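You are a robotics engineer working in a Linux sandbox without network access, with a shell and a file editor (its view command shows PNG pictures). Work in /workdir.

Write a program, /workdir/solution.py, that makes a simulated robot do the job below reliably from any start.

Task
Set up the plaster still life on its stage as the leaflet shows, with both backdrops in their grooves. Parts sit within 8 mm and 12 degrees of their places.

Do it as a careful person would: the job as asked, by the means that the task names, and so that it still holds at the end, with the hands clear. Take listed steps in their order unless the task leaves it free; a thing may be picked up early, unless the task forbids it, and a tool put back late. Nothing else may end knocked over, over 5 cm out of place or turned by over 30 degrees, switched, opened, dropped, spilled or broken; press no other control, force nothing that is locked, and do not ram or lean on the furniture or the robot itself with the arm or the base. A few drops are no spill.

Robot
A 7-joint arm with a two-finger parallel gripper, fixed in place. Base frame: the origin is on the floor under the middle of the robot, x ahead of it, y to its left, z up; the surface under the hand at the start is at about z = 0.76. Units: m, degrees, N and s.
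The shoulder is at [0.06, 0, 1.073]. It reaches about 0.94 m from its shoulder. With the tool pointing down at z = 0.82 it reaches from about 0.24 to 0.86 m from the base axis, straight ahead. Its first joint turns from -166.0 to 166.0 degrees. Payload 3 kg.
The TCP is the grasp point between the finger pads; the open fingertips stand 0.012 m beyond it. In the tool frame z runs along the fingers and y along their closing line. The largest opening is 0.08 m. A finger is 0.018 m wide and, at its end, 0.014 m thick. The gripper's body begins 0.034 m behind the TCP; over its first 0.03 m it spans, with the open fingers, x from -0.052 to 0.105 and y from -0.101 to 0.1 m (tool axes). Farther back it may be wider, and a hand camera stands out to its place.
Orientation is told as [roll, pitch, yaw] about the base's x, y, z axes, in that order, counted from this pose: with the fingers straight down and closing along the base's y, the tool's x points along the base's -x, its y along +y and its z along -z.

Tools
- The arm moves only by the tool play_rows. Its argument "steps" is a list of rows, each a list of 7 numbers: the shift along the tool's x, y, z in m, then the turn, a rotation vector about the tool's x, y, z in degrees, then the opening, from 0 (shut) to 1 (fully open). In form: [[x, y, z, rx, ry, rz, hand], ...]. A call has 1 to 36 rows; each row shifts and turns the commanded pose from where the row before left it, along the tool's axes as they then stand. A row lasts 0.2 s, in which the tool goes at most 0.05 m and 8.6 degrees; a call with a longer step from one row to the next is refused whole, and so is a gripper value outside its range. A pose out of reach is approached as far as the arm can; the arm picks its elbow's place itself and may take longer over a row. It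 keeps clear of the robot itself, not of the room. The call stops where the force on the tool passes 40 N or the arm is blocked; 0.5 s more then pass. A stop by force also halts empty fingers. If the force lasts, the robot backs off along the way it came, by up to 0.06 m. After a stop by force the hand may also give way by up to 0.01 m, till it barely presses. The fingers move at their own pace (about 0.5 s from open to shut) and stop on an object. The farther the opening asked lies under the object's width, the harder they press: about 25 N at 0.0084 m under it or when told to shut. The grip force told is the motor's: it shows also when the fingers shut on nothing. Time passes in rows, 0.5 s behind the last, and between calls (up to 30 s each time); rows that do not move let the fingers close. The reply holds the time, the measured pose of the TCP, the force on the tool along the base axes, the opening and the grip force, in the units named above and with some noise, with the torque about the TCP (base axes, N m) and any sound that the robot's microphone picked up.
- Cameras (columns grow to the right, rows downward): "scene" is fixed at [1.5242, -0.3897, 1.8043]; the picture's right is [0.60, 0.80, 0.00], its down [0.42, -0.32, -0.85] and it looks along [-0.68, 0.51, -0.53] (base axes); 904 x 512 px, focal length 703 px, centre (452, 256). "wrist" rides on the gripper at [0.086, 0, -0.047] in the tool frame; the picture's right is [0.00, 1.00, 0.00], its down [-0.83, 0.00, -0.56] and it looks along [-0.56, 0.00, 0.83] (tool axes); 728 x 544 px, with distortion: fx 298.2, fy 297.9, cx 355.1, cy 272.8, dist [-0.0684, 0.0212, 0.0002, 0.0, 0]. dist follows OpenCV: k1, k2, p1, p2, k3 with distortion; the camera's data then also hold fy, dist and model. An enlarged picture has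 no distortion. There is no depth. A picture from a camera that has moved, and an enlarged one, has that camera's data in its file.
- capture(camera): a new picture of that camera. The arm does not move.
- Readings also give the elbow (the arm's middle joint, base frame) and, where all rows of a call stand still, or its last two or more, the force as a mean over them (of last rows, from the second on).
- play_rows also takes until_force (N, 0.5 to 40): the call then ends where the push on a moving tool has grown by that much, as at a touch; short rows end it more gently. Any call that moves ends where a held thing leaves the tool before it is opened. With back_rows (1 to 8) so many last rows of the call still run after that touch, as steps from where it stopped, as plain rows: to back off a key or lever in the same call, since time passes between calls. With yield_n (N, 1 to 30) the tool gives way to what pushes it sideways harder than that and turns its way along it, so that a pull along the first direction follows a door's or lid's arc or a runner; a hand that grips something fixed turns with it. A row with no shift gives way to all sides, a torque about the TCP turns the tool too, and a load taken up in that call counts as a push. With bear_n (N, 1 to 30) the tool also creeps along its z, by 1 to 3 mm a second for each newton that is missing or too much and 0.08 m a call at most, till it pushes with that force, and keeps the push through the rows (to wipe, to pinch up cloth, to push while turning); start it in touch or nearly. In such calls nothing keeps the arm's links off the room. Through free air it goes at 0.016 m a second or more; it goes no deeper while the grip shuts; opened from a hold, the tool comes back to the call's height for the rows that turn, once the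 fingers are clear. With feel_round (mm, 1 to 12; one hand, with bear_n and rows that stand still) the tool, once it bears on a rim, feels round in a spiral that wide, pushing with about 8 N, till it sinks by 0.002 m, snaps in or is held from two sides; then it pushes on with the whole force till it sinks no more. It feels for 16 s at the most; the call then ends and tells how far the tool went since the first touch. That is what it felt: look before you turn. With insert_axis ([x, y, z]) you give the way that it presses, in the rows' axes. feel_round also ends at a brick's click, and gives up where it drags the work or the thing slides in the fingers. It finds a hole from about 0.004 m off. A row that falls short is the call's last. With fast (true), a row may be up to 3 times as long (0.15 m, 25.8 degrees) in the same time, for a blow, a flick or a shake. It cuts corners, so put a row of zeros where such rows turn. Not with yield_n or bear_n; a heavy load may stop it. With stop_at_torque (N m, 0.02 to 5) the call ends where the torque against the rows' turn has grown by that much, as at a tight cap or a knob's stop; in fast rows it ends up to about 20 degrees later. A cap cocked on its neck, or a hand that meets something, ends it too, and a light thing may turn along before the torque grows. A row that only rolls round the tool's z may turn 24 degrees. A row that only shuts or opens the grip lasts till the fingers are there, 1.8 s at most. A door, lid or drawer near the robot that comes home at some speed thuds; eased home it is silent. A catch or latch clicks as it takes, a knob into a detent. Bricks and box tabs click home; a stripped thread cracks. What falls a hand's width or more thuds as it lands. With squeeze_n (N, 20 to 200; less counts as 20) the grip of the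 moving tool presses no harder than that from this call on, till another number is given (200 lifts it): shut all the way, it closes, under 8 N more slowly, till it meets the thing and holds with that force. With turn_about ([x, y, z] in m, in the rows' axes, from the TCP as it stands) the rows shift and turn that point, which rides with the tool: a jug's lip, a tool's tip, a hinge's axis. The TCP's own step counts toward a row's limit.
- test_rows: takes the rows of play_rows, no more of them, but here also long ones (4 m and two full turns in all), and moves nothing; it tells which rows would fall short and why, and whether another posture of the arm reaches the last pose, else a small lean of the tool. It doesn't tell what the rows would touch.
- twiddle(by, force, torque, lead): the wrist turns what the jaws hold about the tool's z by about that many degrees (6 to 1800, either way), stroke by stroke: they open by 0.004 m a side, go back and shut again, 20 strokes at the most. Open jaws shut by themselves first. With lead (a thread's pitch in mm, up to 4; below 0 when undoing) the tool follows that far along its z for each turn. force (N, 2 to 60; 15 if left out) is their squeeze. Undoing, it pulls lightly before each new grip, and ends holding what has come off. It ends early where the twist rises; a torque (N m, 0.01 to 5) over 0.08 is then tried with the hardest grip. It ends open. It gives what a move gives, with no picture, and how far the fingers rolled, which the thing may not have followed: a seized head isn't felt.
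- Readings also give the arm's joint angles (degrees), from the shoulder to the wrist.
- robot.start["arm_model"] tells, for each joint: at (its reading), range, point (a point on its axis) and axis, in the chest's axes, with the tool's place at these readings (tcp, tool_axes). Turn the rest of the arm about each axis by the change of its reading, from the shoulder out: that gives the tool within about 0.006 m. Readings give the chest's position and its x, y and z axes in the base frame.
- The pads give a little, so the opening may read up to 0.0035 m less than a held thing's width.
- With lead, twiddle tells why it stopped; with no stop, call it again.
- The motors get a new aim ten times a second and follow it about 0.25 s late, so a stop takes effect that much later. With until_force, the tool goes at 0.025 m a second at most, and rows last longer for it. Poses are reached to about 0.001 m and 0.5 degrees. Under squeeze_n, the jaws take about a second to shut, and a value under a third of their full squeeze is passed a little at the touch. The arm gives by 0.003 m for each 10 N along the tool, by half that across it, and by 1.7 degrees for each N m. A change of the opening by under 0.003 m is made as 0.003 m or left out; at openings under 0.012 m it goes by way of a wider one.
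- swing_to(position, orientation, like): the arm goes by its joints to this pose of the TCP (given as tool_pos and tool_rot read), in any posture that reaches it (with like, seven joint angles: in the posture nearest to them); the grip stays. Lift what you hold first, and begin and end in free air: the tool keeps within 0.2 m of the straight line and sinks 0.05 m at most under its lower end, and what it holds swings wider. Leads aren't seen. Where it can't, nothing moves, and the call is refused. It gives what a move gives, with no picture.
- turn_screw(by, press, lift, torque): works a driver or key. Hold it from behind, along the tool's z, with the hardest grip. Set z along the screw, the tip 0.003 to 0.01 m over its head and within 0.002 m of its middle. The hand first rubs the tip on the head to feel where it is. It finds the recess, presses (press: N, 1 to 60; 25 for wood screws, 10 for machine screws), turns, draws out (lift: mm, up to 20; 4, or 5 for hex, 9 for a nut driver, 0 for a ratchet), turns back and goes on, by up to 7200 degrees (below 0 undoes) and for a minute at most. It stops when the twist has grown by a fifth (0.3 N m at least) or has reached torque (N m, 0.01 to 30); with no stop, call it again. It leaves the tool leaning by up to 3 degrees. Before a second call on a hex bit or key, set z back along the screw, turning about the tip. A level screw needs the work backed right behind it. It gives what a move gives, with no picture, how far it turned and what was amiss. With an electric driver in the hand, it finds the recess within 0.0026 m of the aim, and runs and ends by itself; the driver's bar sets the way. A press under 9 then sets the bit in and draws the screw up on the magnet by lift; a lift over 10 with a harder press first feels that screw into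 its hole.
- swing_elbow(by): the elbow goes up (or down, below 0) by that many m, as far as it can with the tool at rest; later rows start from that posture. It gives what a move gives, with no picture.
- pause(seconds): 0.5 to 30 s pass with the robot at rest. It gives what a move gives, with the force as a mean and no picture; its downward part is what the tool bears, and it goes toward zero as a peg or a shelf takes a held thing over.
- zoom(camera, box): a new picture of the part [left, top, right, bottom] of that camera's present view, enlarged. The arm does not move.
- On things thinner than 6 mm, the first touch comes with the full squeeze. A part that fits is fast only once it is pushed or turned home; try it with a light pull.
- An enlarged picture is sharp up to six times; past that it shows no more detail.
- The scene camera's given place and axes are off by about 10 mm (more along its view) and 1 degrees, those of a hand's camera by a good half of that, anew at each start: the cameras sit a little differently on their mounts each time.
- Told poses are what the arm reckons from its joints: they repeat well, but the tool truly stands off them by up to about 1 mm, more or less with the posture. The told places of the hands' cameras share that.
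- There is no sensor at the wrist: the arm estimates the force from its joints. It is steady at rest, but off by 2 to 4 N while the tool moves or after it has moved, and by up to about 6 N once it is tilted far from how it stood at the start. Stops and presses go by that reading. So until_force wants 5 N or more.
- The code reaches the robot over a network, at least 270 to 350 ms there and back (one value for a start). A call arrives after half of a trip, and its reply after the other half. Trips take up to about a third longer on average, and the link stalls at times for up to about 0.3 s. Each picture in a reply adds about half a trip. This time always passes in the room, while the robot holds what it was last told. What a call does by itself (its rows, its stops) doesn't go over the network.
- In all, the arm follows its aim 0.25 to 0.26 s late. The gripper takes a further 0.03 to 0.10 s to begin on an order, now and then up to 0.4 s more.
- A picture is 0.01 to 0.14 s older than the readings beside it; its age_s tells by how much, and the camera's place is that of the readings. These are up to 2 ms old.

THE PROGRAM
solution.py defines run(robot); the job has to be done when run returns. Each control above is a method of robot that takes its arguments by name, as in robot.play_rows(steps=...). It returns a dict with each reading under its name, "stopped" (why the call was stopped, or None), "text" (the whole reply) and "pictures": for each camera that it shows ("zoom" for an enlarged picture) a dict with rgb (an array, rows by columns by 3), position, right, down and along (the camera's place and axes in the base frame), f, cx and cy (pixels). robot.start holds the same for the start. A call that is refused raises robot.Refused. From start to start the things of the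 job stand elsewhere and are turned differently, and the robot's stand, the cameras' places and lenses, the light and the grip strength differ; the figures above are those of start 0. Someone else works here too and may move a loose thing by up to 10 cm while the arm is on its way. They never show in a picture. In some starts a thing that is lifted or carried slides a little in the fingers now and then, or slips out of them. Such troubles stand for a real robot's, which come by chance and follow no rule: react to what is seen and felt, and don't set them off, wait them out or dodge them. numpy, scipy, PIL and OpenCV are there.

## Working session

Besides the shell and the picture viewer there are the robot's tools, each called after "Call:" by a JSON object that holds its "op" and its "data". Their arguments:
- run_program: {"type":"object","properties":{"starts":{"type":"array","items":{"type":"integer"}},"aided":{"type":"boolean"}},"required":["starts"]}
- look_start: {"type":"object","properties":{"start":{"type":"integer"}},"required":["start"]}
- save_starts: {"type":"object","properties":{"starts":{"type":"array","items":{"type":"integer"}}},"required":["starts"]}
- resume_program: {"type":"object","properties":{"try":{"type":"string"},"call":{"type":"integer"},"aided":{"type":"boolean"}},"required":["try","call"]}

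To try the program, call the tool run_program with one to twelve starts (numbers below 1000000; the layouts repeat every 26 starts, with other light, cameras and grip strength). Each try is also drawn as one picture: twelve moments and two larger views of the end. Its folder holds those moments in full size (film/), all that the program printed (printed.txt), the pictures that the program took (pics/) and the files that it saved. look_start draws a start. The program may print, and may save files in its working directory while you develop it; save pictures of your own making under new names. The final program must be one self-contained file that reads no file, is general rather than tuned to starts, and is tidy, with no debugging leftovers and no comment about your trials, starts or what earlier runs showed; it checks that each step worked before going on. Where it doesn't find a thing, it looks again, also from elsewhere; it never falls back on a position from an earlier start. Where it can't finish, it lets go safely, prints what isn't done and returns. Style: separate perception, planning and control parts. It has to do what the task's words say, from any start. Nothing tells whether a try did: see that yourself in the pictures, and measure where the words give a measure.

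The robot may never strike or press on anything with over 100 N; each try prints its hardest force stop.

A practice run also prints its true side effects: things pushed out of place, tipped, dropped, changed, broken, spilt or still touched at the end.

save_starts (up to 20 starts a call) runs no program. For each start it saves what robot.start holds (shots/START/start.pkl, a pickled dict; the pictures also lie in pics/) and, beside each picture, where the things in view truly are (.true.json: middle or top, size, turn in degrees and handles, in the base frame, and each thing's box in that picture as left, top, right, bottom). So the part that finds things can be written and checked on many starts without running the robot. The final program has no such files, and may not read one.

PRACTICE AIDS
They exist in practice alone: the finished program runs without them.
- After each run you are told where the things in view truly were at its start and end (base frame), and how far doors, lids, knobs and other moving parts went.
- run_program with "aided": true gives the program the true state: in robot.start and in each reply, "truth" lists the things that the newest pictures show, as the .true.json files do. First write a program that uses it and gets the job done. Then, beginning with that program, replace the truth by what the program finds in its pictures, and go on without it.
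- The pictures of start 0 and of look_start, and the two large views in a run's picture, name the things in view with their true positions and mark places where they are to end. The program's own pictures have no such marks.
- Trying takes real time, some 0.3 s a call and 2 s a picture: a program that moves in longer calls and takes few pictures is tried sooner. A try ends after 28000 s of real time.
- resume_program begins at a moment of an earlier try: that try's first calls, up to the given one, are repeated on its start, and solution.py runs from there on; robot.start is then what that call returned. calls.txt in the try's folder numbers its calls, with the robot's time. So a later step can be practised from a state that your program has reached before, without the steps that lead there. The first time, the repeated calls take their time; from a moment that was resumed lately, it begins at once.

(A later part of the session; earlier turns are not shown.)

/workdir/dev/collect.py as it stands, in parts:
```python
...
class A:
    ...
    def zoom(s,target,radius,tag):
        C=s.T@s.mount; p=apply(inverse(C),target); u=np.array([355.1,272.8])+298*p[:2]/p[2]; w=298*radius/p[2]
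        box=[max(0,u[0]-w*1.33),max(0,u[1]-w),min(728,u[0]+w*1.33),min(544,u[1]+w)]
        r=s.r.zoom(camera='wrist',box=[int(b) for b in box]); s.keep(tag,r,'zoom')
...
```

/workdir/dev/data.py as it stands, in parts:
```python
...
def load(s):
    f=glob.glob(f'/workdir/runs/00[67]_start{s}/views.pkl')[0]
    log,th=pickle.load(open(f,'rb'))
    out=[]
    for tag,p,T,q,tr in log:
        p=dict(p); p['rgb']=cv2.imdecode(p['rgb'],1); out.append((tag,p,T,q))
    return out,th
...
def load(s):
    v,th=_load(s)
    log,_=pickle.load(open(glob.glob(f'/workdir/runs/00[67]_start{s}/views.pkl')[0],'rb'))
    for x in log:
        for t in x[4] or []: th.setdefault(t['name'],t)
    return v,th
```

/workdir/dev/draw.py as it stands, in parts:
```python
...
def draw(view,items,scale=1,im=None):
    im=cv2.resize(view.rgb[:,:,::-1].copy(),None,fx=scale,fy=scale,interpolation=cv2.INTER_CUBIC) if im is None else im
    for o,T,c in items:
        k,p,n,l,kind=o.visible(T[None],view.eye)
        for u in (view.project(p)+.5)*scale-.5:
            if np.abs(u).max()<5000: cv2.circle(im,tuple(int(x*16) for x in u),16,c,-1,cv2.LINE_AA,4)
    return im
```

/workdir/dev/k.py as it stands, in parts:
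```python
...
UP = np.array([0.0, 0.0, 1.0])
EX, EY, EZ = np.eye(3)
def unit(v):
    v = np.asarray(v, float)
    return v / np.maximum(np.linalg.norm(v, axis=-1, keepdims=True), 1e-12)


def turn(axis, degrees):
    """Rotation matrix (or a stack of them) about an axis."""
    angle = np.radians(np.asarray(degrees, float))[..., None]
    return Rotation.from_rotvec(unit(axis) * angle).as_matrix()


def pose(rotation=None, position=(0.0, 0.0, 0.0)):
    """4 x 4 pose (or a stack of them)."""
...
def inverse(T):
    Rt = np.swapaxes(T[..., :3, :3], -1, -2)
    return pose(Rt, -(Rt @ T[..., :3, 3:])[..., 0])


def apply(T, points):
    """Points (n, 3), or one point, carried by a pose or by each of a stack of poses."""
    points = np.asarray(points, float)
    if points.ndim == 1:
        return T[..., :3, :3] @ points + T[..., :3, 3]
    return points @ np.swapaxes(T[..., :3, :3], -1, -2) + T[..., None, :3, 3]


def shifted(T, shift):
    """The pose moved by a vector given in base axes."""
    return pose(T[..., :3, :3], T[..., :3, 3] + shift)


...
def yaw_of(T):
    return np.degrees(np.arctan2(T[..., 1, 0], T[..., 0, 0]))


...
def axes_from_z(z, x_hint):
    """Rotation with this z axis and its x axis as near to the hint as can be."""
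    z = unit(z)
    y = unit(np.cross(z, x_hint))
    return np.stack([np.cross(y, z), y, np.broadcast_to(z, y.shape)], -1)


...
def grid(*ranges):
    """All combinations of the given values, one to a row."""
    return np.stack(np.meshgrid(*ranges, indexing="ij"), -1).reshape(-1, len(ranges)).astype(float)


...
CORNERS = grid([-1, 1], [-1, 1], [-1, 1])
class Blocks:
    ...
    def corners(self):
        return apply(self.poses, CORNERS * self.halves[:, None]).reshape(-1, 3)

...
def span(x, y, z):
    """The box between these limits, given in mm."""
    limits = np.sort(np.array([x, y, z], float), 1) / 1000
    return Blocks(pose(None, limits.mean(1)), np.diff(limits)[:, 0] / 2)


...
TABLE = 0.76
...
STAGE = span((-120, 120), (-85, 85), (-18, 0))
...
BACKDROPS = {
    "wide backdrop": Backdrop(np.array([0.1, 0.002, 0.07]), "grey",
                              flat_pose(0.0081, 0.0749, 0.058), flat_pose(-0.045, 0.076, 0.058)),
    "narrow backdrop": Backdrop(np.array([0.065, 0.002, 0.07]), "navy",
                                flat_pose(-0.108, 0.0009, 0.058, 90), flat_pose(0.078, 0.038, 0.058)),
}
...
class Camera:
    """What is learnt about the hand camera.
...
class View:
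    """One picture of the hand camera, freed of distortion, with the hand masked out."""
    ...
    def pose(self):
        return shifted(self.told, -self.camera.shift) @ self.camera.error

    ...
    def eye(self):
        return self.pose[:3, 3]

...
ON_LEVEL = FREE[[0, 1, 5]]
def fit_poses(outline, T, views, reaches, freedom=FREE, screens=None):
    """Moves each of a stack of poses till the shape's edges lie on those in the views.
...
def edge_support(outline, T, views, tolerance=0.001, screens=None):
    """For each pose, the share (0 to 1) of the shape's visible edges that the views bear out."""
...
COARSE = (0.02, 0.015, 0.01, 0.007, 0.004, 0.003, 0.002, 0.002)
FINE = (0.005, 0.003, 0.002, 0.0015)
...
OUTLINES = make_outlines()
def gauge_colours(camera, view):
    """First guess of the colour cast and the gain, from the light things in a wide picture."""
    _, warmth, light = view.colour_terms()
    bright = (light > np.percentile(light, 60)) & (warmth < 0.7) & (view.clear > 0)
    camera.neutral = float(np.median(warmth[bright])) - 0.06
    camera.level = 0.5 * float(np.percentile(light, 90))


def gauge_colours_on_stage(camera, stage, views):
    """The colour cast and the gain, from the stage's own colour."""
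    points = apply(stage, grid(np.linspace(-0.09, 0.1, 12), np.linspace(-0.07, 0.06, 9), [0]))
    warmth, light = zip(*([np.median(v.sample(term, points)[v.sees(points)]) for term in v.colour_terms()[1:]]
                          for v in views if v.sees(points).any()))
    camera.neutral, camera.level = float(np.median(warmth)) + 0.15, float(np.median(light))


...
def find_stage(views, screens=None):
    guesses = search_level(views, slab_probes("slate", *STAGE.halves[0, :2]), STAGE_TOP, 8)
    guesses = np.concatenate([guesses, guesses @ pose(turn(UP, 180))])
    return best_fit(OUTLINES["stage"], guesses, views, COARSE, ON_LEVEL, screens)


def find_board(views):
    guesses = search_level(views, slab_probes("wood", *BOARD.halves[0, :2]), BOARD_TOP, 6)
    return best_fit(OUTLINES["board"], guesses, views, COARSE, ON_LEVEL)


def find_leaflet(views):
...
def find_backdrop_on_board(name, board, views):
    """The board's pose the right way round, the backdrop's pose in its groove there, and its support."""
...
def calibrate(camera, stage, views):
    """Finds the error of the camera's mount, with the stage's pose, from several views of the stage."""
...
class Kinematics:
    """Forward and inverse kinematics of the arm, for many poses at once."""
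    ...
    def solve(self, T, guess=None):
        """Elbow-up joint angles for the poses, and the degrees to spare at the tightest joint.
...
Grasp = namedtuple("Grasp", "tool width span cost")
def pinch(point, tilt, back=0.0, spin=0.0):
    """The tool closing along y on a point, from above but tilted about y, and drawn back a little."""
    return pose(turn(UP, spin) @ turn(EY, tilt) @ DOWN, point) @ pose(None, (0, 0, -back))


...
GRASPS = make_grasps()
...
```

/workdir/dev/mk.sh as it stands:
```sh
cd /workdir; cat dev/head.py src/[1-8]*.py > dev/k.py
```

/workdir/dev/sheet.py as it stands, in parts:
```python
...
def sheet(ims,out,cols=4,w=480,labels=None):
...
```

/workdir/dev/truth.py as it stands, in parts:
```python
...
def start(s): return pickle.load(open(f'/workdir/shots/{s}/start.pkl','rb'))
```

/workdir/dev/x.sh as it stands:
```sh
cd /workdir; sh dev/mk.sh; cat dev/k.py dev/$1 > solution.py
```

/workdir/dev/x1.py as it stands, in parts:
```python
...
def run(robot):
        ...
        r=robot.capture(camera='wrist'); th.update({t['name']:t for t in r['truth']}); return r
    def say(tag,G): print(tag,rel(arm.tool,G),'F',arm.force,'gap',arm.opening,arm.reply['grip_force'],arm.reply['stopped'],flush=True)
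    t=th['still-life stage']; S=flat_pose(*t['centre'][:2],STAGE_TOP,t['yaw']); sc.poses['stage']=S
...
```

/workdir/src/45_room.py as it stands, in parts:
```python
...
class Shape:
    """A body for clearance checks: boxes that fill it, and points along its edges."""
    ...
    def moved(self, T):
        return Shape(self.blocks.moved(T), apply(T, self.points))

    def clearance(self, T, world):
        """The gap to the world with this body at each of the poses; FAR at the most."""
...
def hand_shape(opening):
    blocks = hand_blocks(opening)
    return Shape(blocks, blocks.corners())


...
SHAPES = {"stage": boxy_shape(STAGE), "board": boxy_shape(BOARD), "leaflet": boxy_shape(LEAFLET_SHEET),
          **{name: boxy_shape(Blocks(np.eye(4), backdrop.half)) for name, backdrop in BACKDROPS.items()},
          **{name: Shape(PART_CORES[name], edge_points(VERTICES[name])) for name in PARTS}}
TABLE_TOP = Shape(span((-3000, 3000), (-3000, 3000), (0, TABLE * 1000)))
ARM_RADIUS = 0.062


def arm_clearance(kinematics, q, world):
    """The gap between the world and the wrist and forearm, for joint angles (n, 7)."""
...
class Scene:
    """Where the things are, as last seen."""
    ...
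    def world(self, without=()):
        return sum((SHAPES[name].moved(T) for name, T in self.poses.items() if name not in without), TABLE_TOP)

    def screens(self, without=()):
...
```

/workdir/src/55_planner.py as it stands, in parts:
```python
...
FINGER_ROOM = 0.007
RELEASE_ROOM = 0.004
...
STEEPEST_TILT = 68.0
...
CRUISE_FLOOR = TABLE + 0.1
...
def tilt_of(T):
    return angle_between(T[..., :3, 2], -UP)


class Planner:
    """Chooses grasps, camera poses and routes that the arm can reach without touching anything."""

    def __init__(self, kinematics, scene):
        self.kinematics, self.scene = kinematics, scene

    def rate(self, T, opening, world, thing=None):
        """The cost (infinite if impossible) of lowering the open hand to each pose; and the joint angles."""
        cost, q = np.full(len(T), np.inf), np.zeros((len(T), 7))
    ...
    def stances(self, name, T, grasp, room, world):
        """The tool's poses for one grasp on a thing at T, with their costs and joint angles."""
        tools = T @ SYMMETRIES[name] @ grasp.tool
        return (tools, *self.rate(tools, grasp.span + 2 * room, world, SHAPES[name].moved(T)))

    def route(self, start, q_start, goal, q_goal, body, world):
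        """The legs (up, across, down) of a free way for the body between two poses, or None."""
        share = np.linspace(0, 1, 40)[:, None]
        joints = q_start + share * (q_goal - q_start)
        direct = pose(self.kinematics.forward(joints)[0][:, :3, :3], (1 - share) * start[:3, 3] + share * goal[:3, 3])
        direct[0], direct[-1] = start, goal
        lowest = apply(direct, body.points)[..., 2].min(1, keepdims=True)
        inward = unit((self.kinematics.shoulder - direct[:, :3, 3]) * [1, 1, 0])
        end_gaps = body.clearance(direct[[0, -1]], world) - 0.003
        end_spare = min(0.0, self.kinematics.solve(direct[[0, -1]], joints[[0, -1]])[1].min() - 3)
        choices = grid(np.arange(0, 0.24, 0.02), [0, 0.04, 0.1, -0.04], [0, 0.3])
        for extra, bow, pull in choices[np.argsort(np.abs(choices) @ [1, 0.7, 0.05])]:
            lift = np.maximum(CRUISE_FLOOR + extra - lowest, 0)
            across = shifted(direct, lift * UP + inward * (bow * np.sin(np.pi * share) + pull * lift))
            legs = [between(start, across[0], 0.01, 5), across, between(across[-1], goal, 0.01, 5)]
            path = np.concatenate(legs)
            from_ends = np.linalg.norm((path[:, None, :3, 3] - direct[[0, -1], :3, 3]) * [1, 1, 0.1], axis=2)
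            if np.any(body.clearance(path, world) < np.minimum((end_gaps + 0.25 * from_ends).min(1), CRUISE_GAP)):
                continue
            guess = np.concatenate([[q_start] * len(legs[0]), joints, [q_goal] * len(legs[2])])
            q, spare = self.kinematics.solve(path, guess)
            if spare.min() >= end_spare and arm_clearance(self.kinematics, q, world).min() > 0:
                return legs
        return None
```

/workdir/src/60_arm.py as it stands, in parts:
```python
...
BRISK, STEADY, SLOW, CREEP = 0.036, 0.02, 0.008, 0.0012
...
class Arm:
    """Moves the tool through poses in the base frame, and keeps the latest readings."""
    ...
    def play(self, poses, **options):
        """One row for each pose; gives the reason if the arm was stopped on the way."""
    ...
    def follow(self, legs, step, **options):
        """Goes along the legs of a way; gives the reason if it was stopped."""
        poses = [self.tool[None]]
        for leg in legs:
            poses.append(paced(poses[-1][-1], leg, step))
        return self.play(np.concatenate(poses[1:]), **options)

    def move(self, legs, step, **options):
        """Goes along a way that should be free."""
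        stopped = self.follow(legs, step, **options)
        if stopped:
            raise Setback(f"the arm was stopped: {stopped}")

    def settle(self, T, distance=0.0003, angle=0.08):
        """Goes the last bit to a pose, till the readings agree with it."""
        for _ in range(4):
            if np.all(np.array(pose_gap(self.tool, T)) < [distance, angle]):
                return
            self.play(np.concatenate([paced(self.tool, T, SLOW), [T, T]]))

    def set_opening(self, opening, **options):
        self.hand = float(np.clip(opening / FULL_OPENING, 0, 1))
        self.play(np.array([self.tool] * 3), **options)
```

Call:
{"op": "run_program", "data": {"starts": [18,5], "aided": true}}

```text
start 18: the program ran to its end; ended at 58 s after 26 calls; force stops 0; side effects: none; picture: runs/009_start18/film.png
truly, at the start (base frame, m): still-life stage middle [0.48, 0.685, 0.769], turned -167.0 degrees; wide backdrop middle [0.082, 0.764, 0.834], turned 6.0 degrees; narrow backdrop middle [0.208, 0.739, 0.834], turned 6.0 degrees; plaster cube middle [0.141, 0.638, 0.8], turned 105.0 degrees; plaster tube middle [0.035, 0.687, 0.81], turned -1.0 degrees; plaster cone middle [0.021, 0.597, 0.816], turned -84.0 degrees; plaster ball middle [0.29, 0.681, 0.798], turned -173.0 degrees; plaster prism middle [0.101, 0.707, 0.802], turned 24.0 degrees; cast board middle [0.134, 0.693, 0.768], turned 6.0 degrees
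truly, at the end (base frame, m): still-life stage middle [0.476, 0.678, 0.769], turned -167.0 degrees; plaster cube middle [0.141, 0.638, 0.8], turned 105.0 degrees; plaster cone middle [0.021, 0.597, 0.816], turned -84.0 degrees; plaster ball middle [0.29, 0.681, 0.798], turned -173.0 degrees; plaster prism middle [0.101, 0.707, 0.802], turned 24.0 degrees; cast board middle [0.134, 0.693, 0.768], turned 6.0 degrees; still-life leaflet middle [0.218, 0.94, 0.893], turned 0.0 degrees; folding headphones middle [0.738, 0.968, 0.784], turned 0.0 degrees; eraser case lid middle [0.47, 1.047, 0.787], turned to -0.0 degrees (shut 0.0, open 120.0); plain ear cup middle [0.751, 0.93, 0.801], turned to 0.0 degrees (shut 0.0, open 95.0); eraser case middle [0.47, 1.05, 0.773], turned 0.0 degrees
truly, parts that move: plain ear cup turns from 0 (shut) to 95 (open) degrees: 0 at the start, 0 to 0 on the way, 0 at the end; eraser case lid turns from 0 (shut) to 120 (open) degrees: -0 at the start, -0 to -0 on the way, -0 at the end; keyed ear cup turns from 0 (shut) to 95 (open) degrees: 0 at the start, 0 to 0 on the way, 0 at the end
{'name': 'still-life stage', 'centre': [0.48, 0.685, 0.769], 'size': [0.24, 0.17, 0.018], 'yaw': -167.0, 'tilt': 0, 'foot_top_z': [0.76, 0.778]}
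press d[ 4.83  0.07 14.73] r[-0.01 -0.31 -0.03] F [-1.2 -3.   5.5] gap 0.08 0.0 None
drag d[13.63 -0.16 11.54] r[ 0.02 -0.51  0.07] F [1.6 1.5 4.5] gap 0.08 0.2 None
drag d[22.74 -0.37  8.14] r[ 0.06 -0.51  0.16] F [1.1 2.  3.6] gap 0.08 0.0 None
drag d[32.27 -0.8   4.91] r[ 0.02 -0.51  0.07] F [2.5 1.8 4.4] gap 0.08 0.1 None
[0.479, 0.683, 0.769] -167.0
press d[ 4.31  0.39 14.81] r[-0.01 -0.01 -0.03] F [-1.2 -3.6  7.7] gap 0.08 0.0 None
drag d[12.07  0.25 11.99] r[-0.01 -0.31 -0.03] F [1.5 1.2 6. ] gap 0.08 0.1 None
drag d[21.29  0.12  8.76] r[-0.01 -0.31 -0.03] F [1.7 1.7 7. ] gap 0.08 0.1 None
drag d[31.28  0.1   5.37] r[-0.01 -0.31 -0.03] F [2.  1.9 6.6] gap 0.08 0.1 None
[0.477, 0.681, 0.769] -167.0
press d[ 4.87 -0.56 14.61] r[-0.01 -0.21 -0.03] F [-0.1  0.   5.5] gap 0.08 0.0 None
drag d[12.08 -0.42 12.19] r[-0.01 -0.51 -0.03] F [3.5 2.4 9.7] gap 0.08 0.0 None
drag d[21.85 -0.38  8.46] r[-0.01 -0.51 -0.03] F [2.8 3.7 9.1] gap 0.08 0.2 None
drag d[30.72 -0.3   5.24] r[-0.01 -0.51 -0.03] F [3.1 3.9 9.6] gap 0.08 0.0 None
[0.476, 0.678, 0.769] -167.0

start 5: the program ran to its end; ended at 59 s after 26 calls; force stops 0; side effects: none; picture: runs/009_start5/film.png
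truly, at the start (base frame, m): still-life stage middle [0.577, 0.605, 0.769], turned 175.0 degrees; wide backdrop middle [0.175, 0.681, 0.834], turned 0.0 degrees; narrow backdrop middle [0.298, 0.643, 0.834], turned 0.0 degrees; plaster cube middle [0.18, 0.553, 0.8], turned 0.0 degrees; plaster tube middle [0.072, 0.627, 0.81], turned 86.0 degrees; plaster cone middle [0.087, 0.553, 0.816], turned -33.0 degrees; plaster ball middle [0.325, 0.545, 0.798], turned -92.0 degrees; plaster prism middle [0.25, 0.532, 0.802], turned -119.0 degrees; cast board middle [0.22, 0.605, 0.768], turned 0.0 degrees
truly, at the end (base frame, m): still-life stage middle [0.572, 0.599, 0.769], turned 175.0 degrees; plaster cube middle [0.18, 0.553, 0.8], turned 0.0 degrees; plaster ball middle [0.325, 0.545, 0.798], turned -92.0 degrees; plaster prism middle [0.25, 0.532, 0.802], turned -119.0 degrees; still-life leaflet middle [0.318, 0.84, 0.893], turned 0.0 degrees; cast board middle [0.22, 0.605, 0.768], turned 0.0 degrees; eraser case lid middle [0.57, 0.947, 0.787], turned to -0.0 degrees (shut 0.0, open 120.0); eraser case middle [0.57, 0.95, 0.773], turned 0.0 degrees; folding headphones middle [0.838, 0.868, 0.784], turned 0.0 degrees; plain ear cup middle [0.851, 0.83, 0.801], turned to 0.0 degrees (shut 0.0, open 95.0); keyed ear cup middle [0.829, 0.922, 0.8], turned to 0.0 degrees (shut 0.0, open 95.0)
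truly, parts that move: eraser case lid turns from 0 (shut) to 120 (open) degrees: -0 at the start, -0 to -0 on the way, -0 at the end; plain ear cup turns from 0 (shut) to 95 (open) degrees: 0 at the start, 0 to 0 on the way, 0 at the end; keyed ear cup turns from 0 (shut) to 95 (open) degrees: 0 at the start, 0 to 0 on the way, 0 at the end
{'name': 'still-life stage', 'centre': [0.577, 0.605, 0.769], 'size': [0.24, 0.17, 0.018], 'yaw': 175.0, 'tilt': 0, 'foot_top_z': [0.76, 0.778]}
press d[ 5.33  0.37 14.66] r[-0.01 -0.21 -0.02] F [-1.1  1.3  3.6] gap 0.0798 0.0 None
drag d[13.92  0.09 11.66] r[-0.01 -0.41 -0.02] F [2.1 5.3 2.8] gap 0.0802 0.1 None
drag d[23.48  0.25  8.31] r[-0.01 -0.41 -0.02] F [0.3 3.1 3.6] gap 0.0802 0.0 None
drag d[32.91  0.39  5.01] r[-0.01 -0.41 -0.02] F [1.5 4.1 2.7] gap 0.0802 0.0 None
[0.575, 0.603, 0.769] 175.0
press d[ 4.71 -0.75 14.99] r[-0.01 -0.11 -0.02] F [-1.9  1.1  8.1] gap 0.0798 0.1 None
drag d[13.05 -1.33 12.07] r[-0.01 -0.41 -0.02] F [1.1 5.9 5.3] gap 0.0802 0.0 None
drag d[22.47 -1.11  8.56] r[-0.01 -0.41 -0.02] F [2.  5.4 5. ] gap 0.0802 0.0 None
drag d[31.75 -1.19  5.41] r[-0.01 -0.41 -0.02] F [2.9 5.4 5.8] gap 0.0802 0.0 None
[0.574, 0.601, 0.769] 175.0
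press d[ 5.3   0.29 14.78] r[-0.01 -0.31 -0.02] F [-0.7  3.3  4.4] gap 0.0798 0.0 None
drag d[12.52  0.4  12.04] r[-0.01 -0.61 -0.02] F [1.9 6.9 7.4] gap 0.0802 0.0 None
drag d[21.84 -0.17  8.67] r[-0.01 -0.51 -0.02] F [2.5 5.4 7.7] gap 0.0802 0.1 None
drag d[31.73  0.01  5.42] r[-0.04 -0.51 -0.11] F [1.8 5.7 8.5] gap 0.0802 0.0 None
[0.572, 0.599, 0.769] 175.0
```

```bash
cd /workdir && python3 - <<'EOF'
p='src/45_room.py'; s=open(p).read()
s=s.replace('''TABLE_TOP = Shape(span((-3000, 3000), (-3000, 3000), (0, TABLE * 1000)))
''','''TABLE_TOP = Shape(span((-3000, 3000), (-3000, 3000), (0, TABLE * 1000)))
UNSEEN = TABLE_TOP.moved(pose(None, 0.27 * UP))
''')
s=s.replace('''        return sum((SHAPES[name].moved(T) for name, T in self.poses.items() if name not in without), TABLE_TOP)
''','''        """All that is in the way. Till the leaflet is found, something as tall may stand anywhere."""
        ground = TABLE_TOP if "leaflet" in self.poses else UNSEEN
        return sum((SHAPES[name].moved(T) for name, T in self.poses.items() if name not in without), ground)
''')
open(p,'w').write(s)
p='src/55_planner.py'; s=open(p).read()
s=s.replace('''    def route(self''','''    def transfer(self, name, source, targets, grasps=None):
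        """The best way to take a thing at the source and to set it down at one of the targets, or None."""
        world = self.scene.world(without=[name])
        best = None
        for grasp in sorted(grasps or GRASPS[name], key=lambda g: g.cost):
            if best and grasp.cost > best.cost:
                break
            tools, costs, joints = self.stances(name, source, grasp, FINGER_ROOM, world)
            k = np.argmin(costs)
            for target, extra in targets:
                if grasp.cost + costs[k] + extra >= (best.cost if best else np.inf):
                    continue
                total = grasp.cost + costs[k] + extra + self.stances(name, target, grasp, RELEASE_ROOM, world)[1].min()
                if total < (best.cost if best else np.inf):
                    best = Transfer(total, grasp, tools[k], joints[k], target)
        return best

    def viewpoint(self, camera, target, direction, distance, q_now, body, roll=None):
        """A tool pose, with its joint angles, whose camera looks at the target from about that direction."""
        outward = unit((target - self.kinematics.shoulder) * [1, 1, 0])
        poses, costs = [], []
        for lean, farther, pitch in grid([0, 0.3, 0.7], [0, 0.06, 0.14], [0, -12, -22]):
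            sight = unit(unit(direction) + lean * outward)
            axes = turn(sight, np.arange(0, 360, 15)) @ axes_from_z(sight, EX) @ turn(EX, pitch)
            poses.append(pose(axes, target - (distance + farther) * sight) @ inverse(camera.mount))
            costs.append(np.full(len(axes), 600 * lean + 1500 * farther - pitch))
        T = np.concatenate(poses)
        q, spare = self.kinematics.solve(T)
        cost = np.concatenate(costs) + np.abs(q - q_now) @ [1, 1, 1, 1, 1, 1, 0.5]
        if roll is not None:
            cost += 3 * np.abs(q[:, 6] - roll)
        world = self.scene.world()
        free = ((spare > 12) & (tilt_of(T) < STEEPEST_TILT) & (body.clearance(T, world) > 0.025)
                & (arm_clearance(self.kinematics, q, world) > 0.02)
                & (apply(T, body.points)[..., 2].min(1) > CRUISE_FLOOR))
        k = np.argmin(np.where(free, cost, np.inf))
        return (T[k], q[k]) if free[k] else None

    def route(self''')
s=s.replace('''class Planner:''','''Transfer = namedtuple("Transfer", "cost grasp tool joints target")


class Planner:''')
open(p,'w').write(s)
p='src/60_arm.py'; s=open(p).read()
s+='''

class Eyes:
    """Takes pictures with the hand camera."""

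    def __init__(self, robot, arm):
        self.robot, self.arm = robot, arm
        self.camera = Camera(robot.start["pictures"]["wrist"], arm.tool)

    def wide(self):
        picture = self.robot.capture(camera="wrist")["pictures"]["wrist"]
        return View(picture, self.camera, self.arm.tool, self.arm.opening)

    def close(self, points, border=0.01):
        """An enlarged picture that takes in the points, as far as they are in view."""
        camera = self.camera
        local = apply(inverse(self.arm.tool @ camera.mount @ camera.error), points)
        depth = np.maximum(local[:, 2:], 0.01)
        pixels, margin = camera.centre + camera.f * local[:, :2] / depth, camera.f * border / depth
        low = np.clip((pixels - margin).min(0), 0, camera.size)
        high = np.clip((pixels + margin).max(0), 0, camera.size)
        size = camera.size * np.clip(((high - low) / camera.size).max(), 1 / 5, 0.99)
        corner = np.clip((low + high - size) / 2, 0, camera.size - size)
        box = [int(value) for value in (*corner, *(corner + size))]
        picture = self.robot.zoom(camera="wrist", box=box)["pictures"]["zoom"]
        return View(picture, camera, self.arm.tool, self.arm.opening)
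'''
open(p,'w').write(s)
EOF
cat > dev/x2.py <<'EOF'
np.set_printoptions(precision=2,suppress=True,linewidth=200)
def rel(T,G):
    D=inverse(G)@T; return 'd%s r%s'%(D[:3,3]*1000,Rotation.from_matrix(D[:3,:3]).as_rotvec(degrees=True))
class J:
    def __init__(s,robot):
        s.arm=Arm(robot); s.eyes=Eyes(robot,s.arm); s.K=Kinematics(robot.start); s.sc=Scene(); s.P=Planner(s.K,s.sc); s.held=None; s.log=[]
    def body(s):
        b=hand_shape(s.arm.opening)
        return b+SHAPES[s.held[0]].moved(s.held[1]) if s.held else b
    def goto(s,T,q):
        legs=s.P.route(s.arm.tool,s.arm.joints,T,q,s.body(),s.sc.world([s.held[0]] if s.held else [])); s.arm.move(legs,BRISK)
    def view(s,target,d,dist,roll=None):
        v=s.P.viewpoint(s.eyes.camera,target,d,dist,s.arm.joints,s.body(),roll)
        if v: s.goto(*v)
        return v is not None
    def say(s,tag,G): a=s.arm; print(tag,rel(a.tool,G),'F',a.force,a.reply['ft_torque'],'gap',a.opening,a.reply['grip_force'],(a.reply['stopped'] or '')[:60],flush=True)
    def survey(s):
        arm,eyes,sc=s.arm,s.eyes,s.sc; ov=[]
        for az in (75,30):
            d=turn(UP,az)@EX; s.view(d*.62+TABLE*UP,d*.25-UP,.66,0); ov.append(eyes.wide())
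        gauge_colours(eyes.camera,ov[0]); S,ss=find_stage(ov); gauge_colours_on_stage(eyes.camera,S,ov); B,sb=find_board(ov); L,sl=find_leaflet(ov)
        sc.poses.update(stage=S,board=B,leaflet=L); print('support %.2f %.2f %.2f'%(ss,sb,sl))
        sc.poses['wide backdrop']=B@BACKDROPS['wide backdrop'].on_board
        out=unit((S[:3,3]-s.K.shoulder)*[1,1,0]); side=np.cross(UP,out); sv=[]
        for o,sd,dist,roll in [(.9,0,.45,0),(.55,.45,.36,70),(.5,-.45,.36,-80),(.1,0,.3,-170),(.3,.4,.3,-120)]:
            if s.view(S[:3,3],out*o+side*sd-UP,dist,roll): sv.append(eyes.close(apply(S,STAGE.corners()),.02))
        S=calibrate(eyes.camera,S,sv); gauge_colours_on_stage(eyes.camera,S,sv); sc.poses['stage']=S
        print('cam',rel(eyes.camera.error,np.eye(4)),len(sv),'stage',S[:2,3]*1000,yaw_of(S),edge_support(OUTLINES['stage'],S,sv))
        out=L[:3,1]; side=np.cross(UP,out); bv=[]
        for o,sd,dist in [(.5,.5,.42),(.5,-.5,.42)]:
            if s.view(B[:3,3]+.05*UP,out*o+side*sd-UP,dist): bv.append(eyes.close(apply(B,CORNERS*[.17,.1,.07]+[0,0,.06]),.02))
        B=fit_poses(OUTLINES['board'],B,bv,COARSE[2:],ON_LEVEL)[0]
        B,N,sn=find_backdrop_on_board('narrow backdrop',B,bv); _,W,sw=find_backdrop_on_board('wide backdrop',B,bv)
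        sc.poses.update({'board':B,'narrow backdrop':N,'wide backdrop':W}); print('N',rel(N,B),'W',rel(W,B),sn,sw)
    def fetch(s,name,x):
        arm,sc=s.arm,s.sc; b=BACKDROPS[name]
        src=sc.poses[name]; nominal=sc.poses['board']@b.on_board
        src=pose(nominal[:3,:3],np.append(src[:2,3],nominal[2,3])); src=src@pose(None,[0,(inverse(src)@sc.poses[name]@[0,0,.055,1])[1],0])
        g=Grasp(pinch((x,0,.052),0),.004,.004,0)
        plan=s.P.transfer(name,src,[(sc.poses['stage']@b.on_stage,0)],[g])
        arm.set_opening(.022)
        s.goto(shifted(plan.tool,.05*UP),plan.joints); arm.move([plan.tool],SLOW,until_force=10); arm.settle(plan.tool); s.say('at grip',plan.tool)
        arm.set_opening(0); s.say('gripped',plan.tool)
        s.held=(name,inverse(arm.tool)@src)
        arm.move([shifted(arm.tool,.03*UP)],.004); s.say('lifted',plan.tool)
        T,c,q=s.P.stances(name,plan.target,g,RELEASE_ROOM,sc.world([name])); k=np.argmin(c+np.abs(q[:,6]-arm.joints[6])/360)
        s.goto(shifted(T[k],.04*UP),q[k]); G=shifted(T[k],.016*UP); arm.move([G],SLOW); arm.settle(G); s.say('hover',G)
        return G
def run(robot):
    j=J(robot); j.survey(); G=j.fetch('wide backdrop',-0.04)
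    S=j.sc.poses['stage']; W=j.arm.tool@j.held[1]
    vs=[j.eyes.wide(),j.eyes.close(apply(S,STAGE.corners())),j.eyes.close(apply(W,[[-.1,0,-.07],[-.1,0,-.03]]),.03)]
    for v in vs: v._layers={}
    pickle.dump((j.sc.poses,j.held,j.arm.tool,vs[0].camera.__dict__,[{k:x for k,x in v.__dict__.items() if k!='camera'} for v in vs]),open('state.pkl','wb'))
    arm=j.arm
    arm.follow([shifted(G,-.018*UP)],CREEP,until_force=6); j.say('down',G)
    arm.play(np.array([arm.tool]*5),bear_n=8,feel_round=3); j.say('feel',G); print(arm.reply['text'].split('\n')[-1])
    arm.set_opening(.02); j.say('open',G); arm.move([shifted(arm.tool,.08*UP)],SLOW); j.eyes.wide()
EOF
sh dev/x.sh x2.py
```

```text
(no output)
```

Call:
{"op": "run_program", "data": {"starts": [4,8,22], "aided": true}}

```text
start 4: the program ran to its end; ended at 119 s after 42 calls; force stops 0; side effects: none; picture: runs/010_start4/film.png
truly, at the start (base frame, m): still-life stage middle [0.404, 0.604, 0.769], turned -173.0 degrees; wide backdrop middle [-0.026, 0.698, 0.834], turned 0.0 degrees; narrow backdrop middle [0.097, 0.66, 0.834], turned 0.0 degrees; plaster cube middle [-0.022, 0.538, 0.8], turned -4.0 degrees; plaster tube middle [0.212, 0.485, 0.78], turned 41.0 degrees; plaster cone middle [0.108, 0.491, 0.805], turned -177.0 degrees; plaster ball middle [0.25, 0.614, 0.782], turned 84.0 degrees; plaster prism middle [-0.198, 0.521, 0.781], turned -71.0 degrees; cast board middle [0.019, 0.622, 0.768], turned 0.0 degrees; still-life leaflet middle [0.118, 0.84, 0.893], turned 0.0 degrees
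truly, at the end (base frame, m): still-life stage middle [0.403, 0.603, 0.769], turned -174.0 degrees; wide backdrop middle [0.404, 0.529, 0.836], turned 6.0 degrees; narrow backdrop middle [0.097, 0.659, 0.834], turned 0.0 degrees; plaster cube middle [-0.021, 0.537, 0.8], turned -4.0 degrees; plaster tube middle [0.212, 0.485, 0.78], turned 41.0 degrees; plaster cone middle [0.108, 0.491, 0.805], turned -177.0 degrees; plaster ball middle [0.25, 0.614, 0.782], turned 84.0 degrees; plaster prism middle [-0.198, 0.521, 0.781], turned -71.0 degrees; plain ear cup middle [0.651, 0.83, 0.801], turned to 0.0 degrees (shut 0.0, open 95.0); folding headphones middle [0.638, 0.868, 0.784], turned 0.0 degrees
truly, parts that move: sharpener crank turns from 0 (shut) to 360 (open) degrees: 0 at the start, 0 to 0 on the way, 0 at the end; eraser case lid turns from 0 (shut) to 120 (open) degrees: -0 at the start, -0 to -0 on the way, -0 at the end; plain ear cup turns from 0 (shut) to 95 (open) degrees: 0 at the start, 0 to 0 on the way, 0 at the end; keyed ear cup turns from 0 (shut) to 95 (open) degrees: 0 at the start, 0 to 0 on the way, 0 at the end
support 0.37 0.26 0.39
cam d[ 4.6   7.32 -9.69] r[ 0.71  0.09 -0.11] 5 stage [404.18 604.03] -173.47678580192232 [0.74]
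N d[77.53 37.76 58.61] r[3.93 0.68 0.42] W d[-45.25  76.09  58.58] r[4.19 0.32 0.14] 0.4306651384097544 0.41216982342335207
at grip d[ 0.55 -0.19 -0.  ] r[-0.2  -0.3  -0.14] F [-1.2 -0.8 -0.2] [0.07, -0.15, 0.11] gap 0.022 0.0 
gripped d[ 0.54 -0.69 -0.  ] r[ 0.3  -0.3  -0.04] F [-0.7  1.8  0.6] [0.33, -0.09, 0.12] gap 0.0036 34.8 
lifted d[  0.55  -0.29 -30.2 ] r[-0.2  -0.2  -0.14] F [ 0.  -0.7 -1. ] [0.12, 0.02, -0.05] gap 0.0036 35.1 
hover d[-0.53  0.38 -0.4 ] r[ 0.    0.   -0.08] F [ 0.1 -0.9  0.6] [0.2, -0.06, -0.04] gap 0.0036 35.4 
down d[ 0.75  0.62 15.8 ] r[ 0.2  -0.3  -0.08] F [0.7 0.8 3.2] [0.0, 0.1, 0.25] gap 0.0036 34.9 
feel d[ 0.23 -1.85 16.4 ] r[-0.3   0.2   1.02] F [ 0.7 -1.9  7.8] [-0.06, -0.16, 0.53] gap 0.004 35.7 
chest axes: [[1.0, 0.0, 0.0001], [0.0, 1.0, 0.0002], [-0.0001, -0.0002, 1.0]]
open d[ 0.07 -1.37 16.3 ] r[-0.5   0.2   0.52] F [-0.5 -1.4  0.6] [0.23, -0.1, 0.11] gap 0.0198 0.0

start 8: the program ran to its end; ended at 119 s after 42 calls; force stops 0; side effects: none; picture: runs/010_start8/film.png
truly, at the start (base frame, m): still-life stage middle [0.711, 0.096, 0.769], turned -51.0 degrees; wide backdrop middle [0.452, 0.48, 0.834], turned -45.0 degrees; narrow backdrop middle [0.512, 0.365, 0.834], turned -45.0 degrees; plaster cube middle [0.408, 0.332, 0.8], turned 116.0 degrees; plaster tube middle [0.385, 0.459, 0.81], turned 152.0 degrees; plaster cone middle [0.26, 0.386, 0.805], turned -167.0 degrees; plaster ball middle [0.489, 0.266, 0.798], turned 150.0 degrees; plaster prism middle [0.434, 0.168, 0.781], turned 136.0 degrees
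truly, at the end (base frame, m): still-life stage middle [0.711, 0.096, 0.769], turned -51.0 degrees; wide backdrop middle [0.773, 0.136, 0.836], turned -51.0 degrees; narrow backdrop middle [0.512, 0.365, 0.834], turned -45.0 degrees; plaster cube middle [0.407, 0.332, 0.8], turned 116.0 degrees; plaster tube middle [0.385, 0.459, 0.81], turned 152.0 degrees; plaster cone middle [0.26, 0.386, 0.805], turned -167.0 degrees; plaster ball middle [0.488, 0.266, 0.798], turned 150.0 degrees; plaster prism middle [0.434, 0.168, 0.781], turned 136.0 degrees; plain ear cup middle [1.012, 0.091, 0.801], turned to 0.0 degrees (shut 0.0, open 95.0); folding headphones middle [1.029, 0.128, 0.784], turned -45.0 degrees; keyed ear cup middle [1.062, 0.172, 0.8], turned to 0.0 degrees (shut 0.0, open 95.0); eraser case lid middle [0.896, 0.373, 0.787], turned to -0.0 degrees (shut 0.0, open 120.0); eraser case middle [0.898, 0.375, 0.773], turned -45.0 degrees; still-life leaflet middle [0.642, 0.475, 0.893], turned -45.0 degrees
truly, parts that move: plain ear cup turns from 0 (shut) to 95 (open) degrees: 0 at the start, 0 to 0 on the way, 0 at the end; sharpener crank turns from 0 (shut) to 360 (open) degrees: 0 at the start, 0 to 0 on the way, 0 at the end; eraser case lid turns from 0 (shut) to 120 (open) degrees: -0 at the start, -0 to -0 on the way, -0 at the end; keyed ear cup turns from 0 (shut) to 95 (open) degrees: 0 at the start, 0 to 0 on the way, 0 at the end
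support 0.52 0.32 0.34
cam d[ 4.99  1.89 -5.6 ] r[-0.05 -0.32  0.18] 5 stage [709.86  95.98] -50.821720933024054 [0.77]
N d[77.41 36.4  59.88] r[3.97 0.5  0.38] W d[-45.54  76.24  55.81] r[5.37 0.49 0.21] 0.4932129194435079 0.3638237235626544
at grip d[-0.33 -0.38 -0.4 ] r[ 0.1  -0.1   0.13] F [ 1.5 -1.2 -0.7] [0.09, 0.06, -0.11] gap 0.0222 0.1 
gripped d[ 0.23 -0.53 -0.6 ] r[ 0.7  -0.1   0.13] F [2.9 1.7 0.1] [0.24, -0.13, -0.08] gap 0.0037 27.8 
lifted d[  0.66  -0.25 -29.6 ] r[0.1  0.   0.13] F [ 2.4 -1.8 -0.6] [0.17, 0.22, -0.2] gap 0.0037 28.2 
hover d[ 0.44 -1.31 -0.5 ] r[-0.1  -0.    0.08] F [ 2.3  1.8 -0.9] [-0.29, 0.15, -0.04] gap 0.0037 28.4 
down d[ 0.03  0.29 15.3 ] r[ 0.   -0.1   0.08] F [ 1.  -0.3  3.4] [0.13, 0.14, 0.14] gap 0.0037 28.0 
feel d[ 1.11  1.82 15.7 ] r[ 0.7  -0.   -0.52] F [0.4 5.5 6.8] [0.01, 0.34, -0.21] gap 0.0037 28.2 
chest axes: [[1.0, 0.0, 0.0003], [0.0, 1.0, -0.0001], [-0.0003, 0.0001, 1.0]]
open d[ 1.01  2.25 15.7 ] r[ 0.9  -0.1  -0.32] F [ 2.5  2.1 -0.6] [-0.26, 0.33, 0.06] gap 0.02 0.0

start 22: the program ran to its end; ended at 126 s after 42 calls; force stops 0; side effects: none; picture: runs/010_start22/film.png
truly, at the start (base frame, m): still-life stage middle [0.402, 0.541, 0.769], turned -158.0 degrees; wide backdrop middle [0.025, 0.631, 0.834], turned 0.0 degrees; narrow backdrop middle [0.148, 0.593, 0.834], turned 0.0 degrees; plaster cube middle [0.114, 0.431, 0.792], turned -24.0 degrees; plaster tube middle [0.032, 0.54, 0.81], turned -79.0 degrees; plaster cone middle [-0.062, 0.427, 0.805], turned -50.0 degrees; plaster ball middle [0.174, 0.675, 0.782], turned 117.0 degrees; plaster prism middle [0.139, 0.539, 0.802], turned -125.0 degrees; cast board middle [0.07, 0.555, 0.768], turned 0.0 degrees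; shavings tray middle [-0.099, 0.8, 0.783], turned 0.0 degrees; still-life leaflet middle [0.168, 0.79, 0.893], turned 0.0 degrees; sharpener crank middle [-0.187, 0.8, 0.811], turned to 0.0 degrees (shut 0.0, open 360.0)
truly, at the end (base frame, m): still-life stage middle [0.402, 0.54, 0.769], turned -158.0 degrees; wide backdrop middle [0.422, 0.471, 0.836], turned 22.0 degrees; narrow backdrop middle [0.148, 0.592, 0.834], turned 0.0 degrees; plaster cube middle [0.114, 0.431, 0.792], turned -23.0 degrees; plaster tube middle [0.032, 0.539, 0.81], turned -79.0 degrees; plaster cone middle [-0.062, 0.427, 0.805], turned -50.0 degrees; plaster ball middle [0.174, 0.675, 0.782], turned 117.0 degrees; plaster prism middle [0.139, 0.538, 0.802], turned -125.0 degrees; plain ear cup middle [0.701, 0.78, 0.801], turned to 0.0 degrees (shut 0.0, open 95.0); folding headphones middle [0.688, 0.818, 0.784], turned 0.0 degrees; still-life leaflet middle [0.168, 0.79, 0.893], turned 0.0 degrees; cast board middle [0.07, 0.554, 0.768], turned 0.0 degrees
truly, parts that move: sharpener crank turns from 0 (shut) to 360 (open) degrees: 0 at the start, 0 to 0 on the way, 0 at the end; plain ear cup turns from 0 (shut) to 95 (open) degrees: 0 at the start, 0 to 0 on the way, 0 at the end; eraser case lid turns from 0 (shut) to 120 (open) degrees: -0 at the start, -0 to -0 on the way, -0 at the end
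support 0.57 0.28 0.41
cam d[4.07 0.84 4.11] r[ 0.07  0.15 -0.66] 5 stage [402.09 541.5 ] -157.88146169838734 [0.76]
N d[77.65 36.25 60.33] r[4.46 0.56 0.28] W d[-46.02  75.6   57.76] r[4.77 1.75 0.5 ] 0.4789815186396221 0.3250140364805859
at grip d[ 0.3  -0.51  0.  ] r[-0.1  -0.1  -0.02] F [ 1.   0.2 -1.5] [-0.03, 0.03, -0.01] gap 0.0221 0.0 
gripped d[-0.1  -1.01 -0.5 ] r[ 0.4   0.3  -0.02] F [ 0.8  3.4 -0.7] [0.06, 0.12, -0.2] gap 0.0037 35.7 
lifted d[ -0.    -0.41 -30.2 ] r[-0.2   0.3  -0.02] F [ 0.6  0.7 -0.9] [-0.08, 0.11, -0.1] gap 0.0037 36.3 
hover d[-0.25  0.24 -0.6 ] r[0.2  0.4  0.02] F [ 1.1  2.2 -1.3] [-0.17, -0.08, -0.15] gap 0.0037 36.5 
down d[-0.08 -0.44  5.2 ] r[0.   0.   0.12] F [ 1.   1.9 -0.3] [-0.3, 0.04, -0.06] gap 0.0037 36.0 stopped in row 9: the force on the tool changed by as much a
feel d[-0.49  0.04 15.9 ] r[-0.1   0.6   0.72] F [2. 0. 7.] [-0.22, -0.19, 0.31] gap 0.0037 35.8 
chest axes: [[1.0, 0.0, 0.0001], [0.0, 1.0, 0.0001], [-0.0001, -0.0001, 1.0]]
open d[-0.55 -0.09 15.9 ] r[-0.1   0.6   0.42] F [0.7 0.8 0.3] [-0.06, -0.25, 0.02] gap 0.0197 0.0
```

```bash
cd /workdir/dev && cat > st.py <<'EOF'
from k import *
def load_state(f):
    poses,held,tool,cd,vs=pickle.load(open(f,'rb'))
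    cam=Camera.__new__(Camera); cam.__dict__.update(cd); out=[]
    for d in vs:
        v=View.__new__(View); v.__dict__.update(d); v.camera=cam; out.append(v)
    return poses,held,tool,cam,out
EOF
python3 - <<'EOF'
from st import *; from draw import draw; from sheet import sheet
ims=[]
for s in (4,22):
    poses,held,tool,cam,vs=load_state(f'../runs/010_start{s}/state.pkl')
    ims+=[draw(v,[(OUTLINES['stage'],poses['stage'],(0,0,255)),(OUTLINES[held[0]],tool@held[1],(0,255,0))]) for v in vs]
sheet(ims,'s.png',3,660)
EOF
```

```text
(no output)
```

View /workdir/dev/s.png

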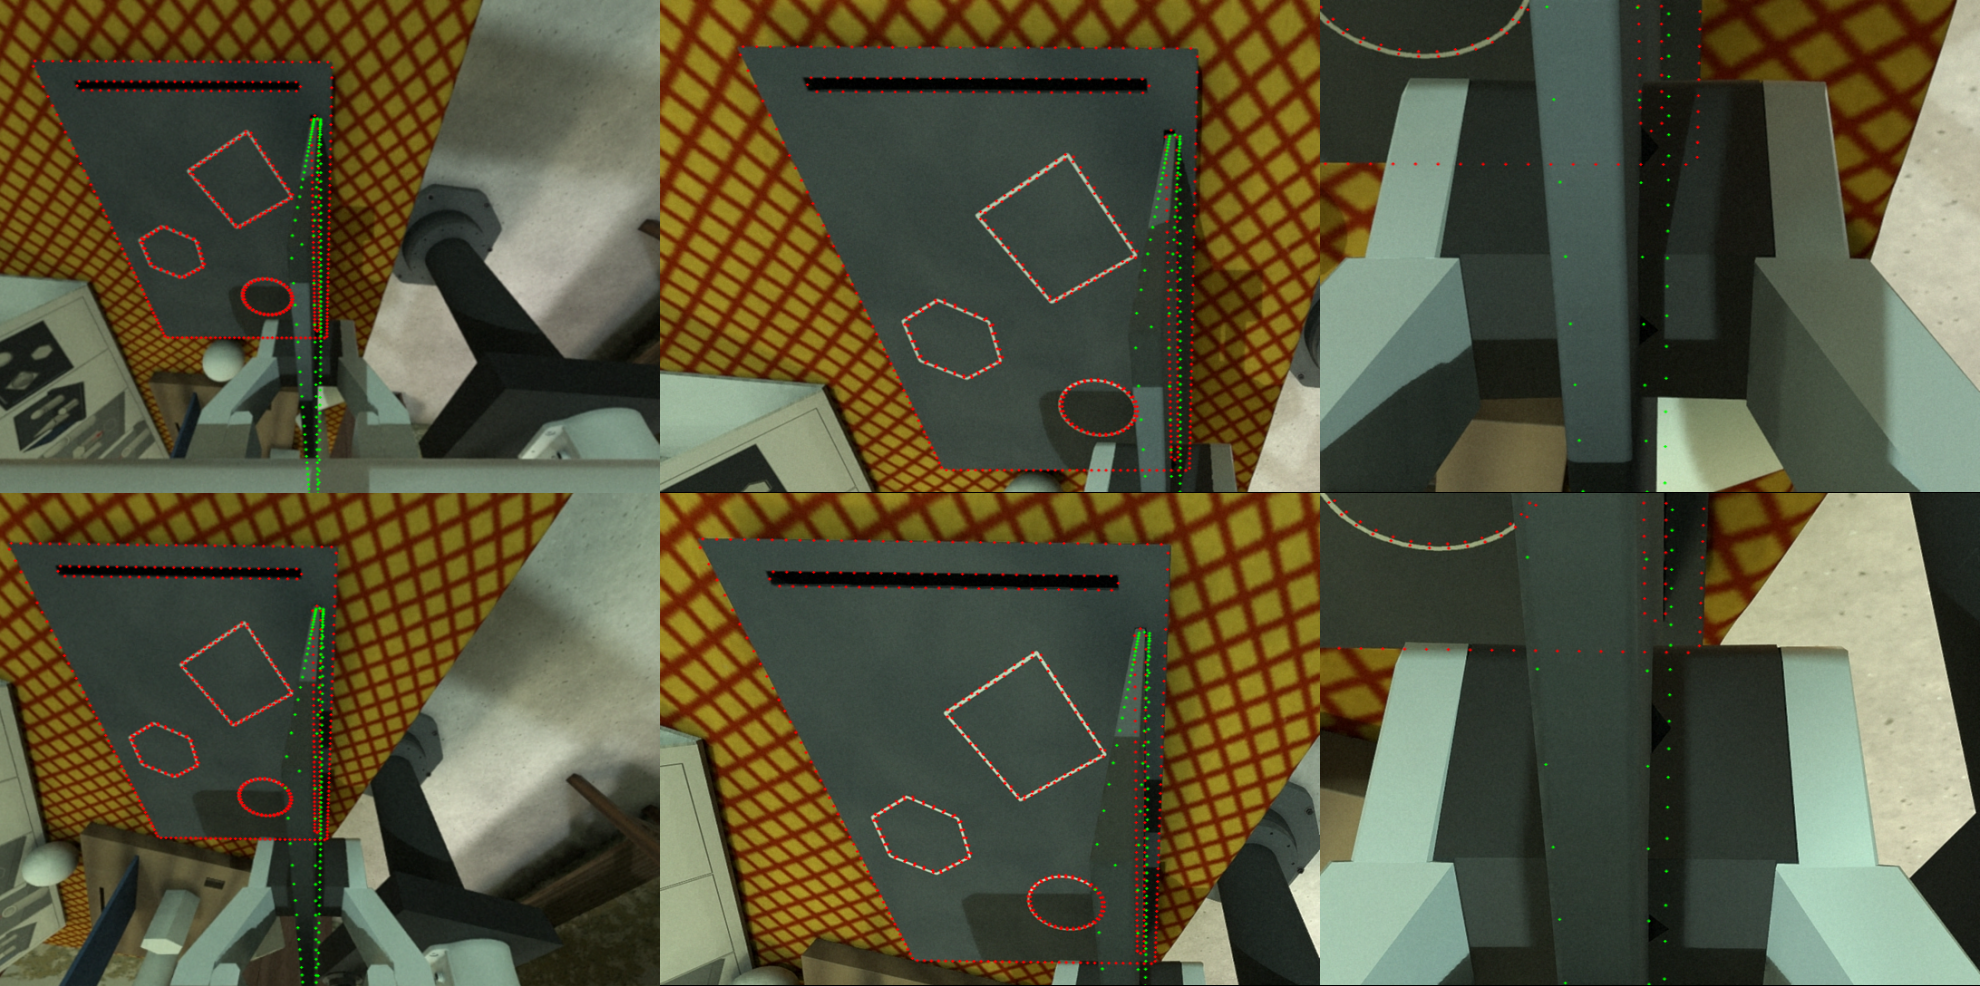

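```bash
cd /workdir && python3 - <<'EOF'
s=open('dev/x2.py').read()
s=s[:s.index('def run(robot)')]
s=s.replace('''src=pose(nominal[:3,:3],np.append(src[:2,3],nominal[2,3])); src=src@pose(None,[0,(inverse(src)@sc.poses[name]@[0,0,.055,1])[1],0])''','src=nominal')
s=s.replace("s.held=(name,inverse(arm.tool)@src)","s.held=(name,inverse(plan.tool)@src)")
open('dev/x2.py','w').write(s)
open('dev/x3.py','w').write(s+'''
def run(robot):
    j=J(robot); j.survey(); name='wide backdrop'; G=j.fetch(name,0.0); arm=j.arm
    Gs=inverse(j.sc.poses['stage'])@G
    for x,y,yaw in [(0,0,0),(0,.6,0),(0,-.6,0),(0,1.2,0),(0,-1.2,0),(0,2.5,0),(1.2,0,0),(-1.2,0,0),(2.5,0,0),(-2.5,1.5,0),(0,0,.5),(0,1,-1.)]:
        S=j.sc.poses['stage']; v=j.eyes.close(apply(S,STAGE.corners()))
        S2=fit_poses(OUTLINES['stage'],S,[v],FINE+(.001,),ON_LEVEL,SHAPES[name].blocks.moved(arm.tool@j.held[1]))[0]; j.sc.poses['stage']=S2
        G=S2@Gs; H=G@pose(turn(UP,yaw),[x/1000,y/1000,0]); arm.settle(H)
        def w(): 
            D=inverse(G)@arm.tool; B=apply(D,[0,0,.122]); return 'x%.1f y%.1f z%.1f yaw%.2f F%.0f'%(B[0]*1e3,B[1]*1e3,D[2,3]*1e3,yaw_of(D),arm.force[2])
        d=inverse(S)@S2; o='stage %.1f %.1f %.2f |'%(d[0,3]*1e3,d[1,3]*1e3,yaw_of(d))+str((x,y,yaw))+' at '+w()
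        arm.follow([shifted(H,-.018*UP)],CREEP,until_force=6); o+=' | down '+w()
        if G[2,3]-arm.tool[2,3]<.014:
            t=arm.reply['time_s']; arm.play(np.array([arm.tool]*5),bear_n=8,feel_round=4); o+=' | feel '+w()+' %.0fs '%(arm.reply['time_s']-t)+str([l for l in arm.reply['text'].split('\\n') if 'fe' in l or 'sank' in l])[:230]
        print(o,flush=True)
        arm.move([shifted(arm.tool,(G[2,3]-arm.tool[2,3])*UP)],.004)
''')
EOF
sh dev/x.sh x3.py
```

```text
(no output)
```

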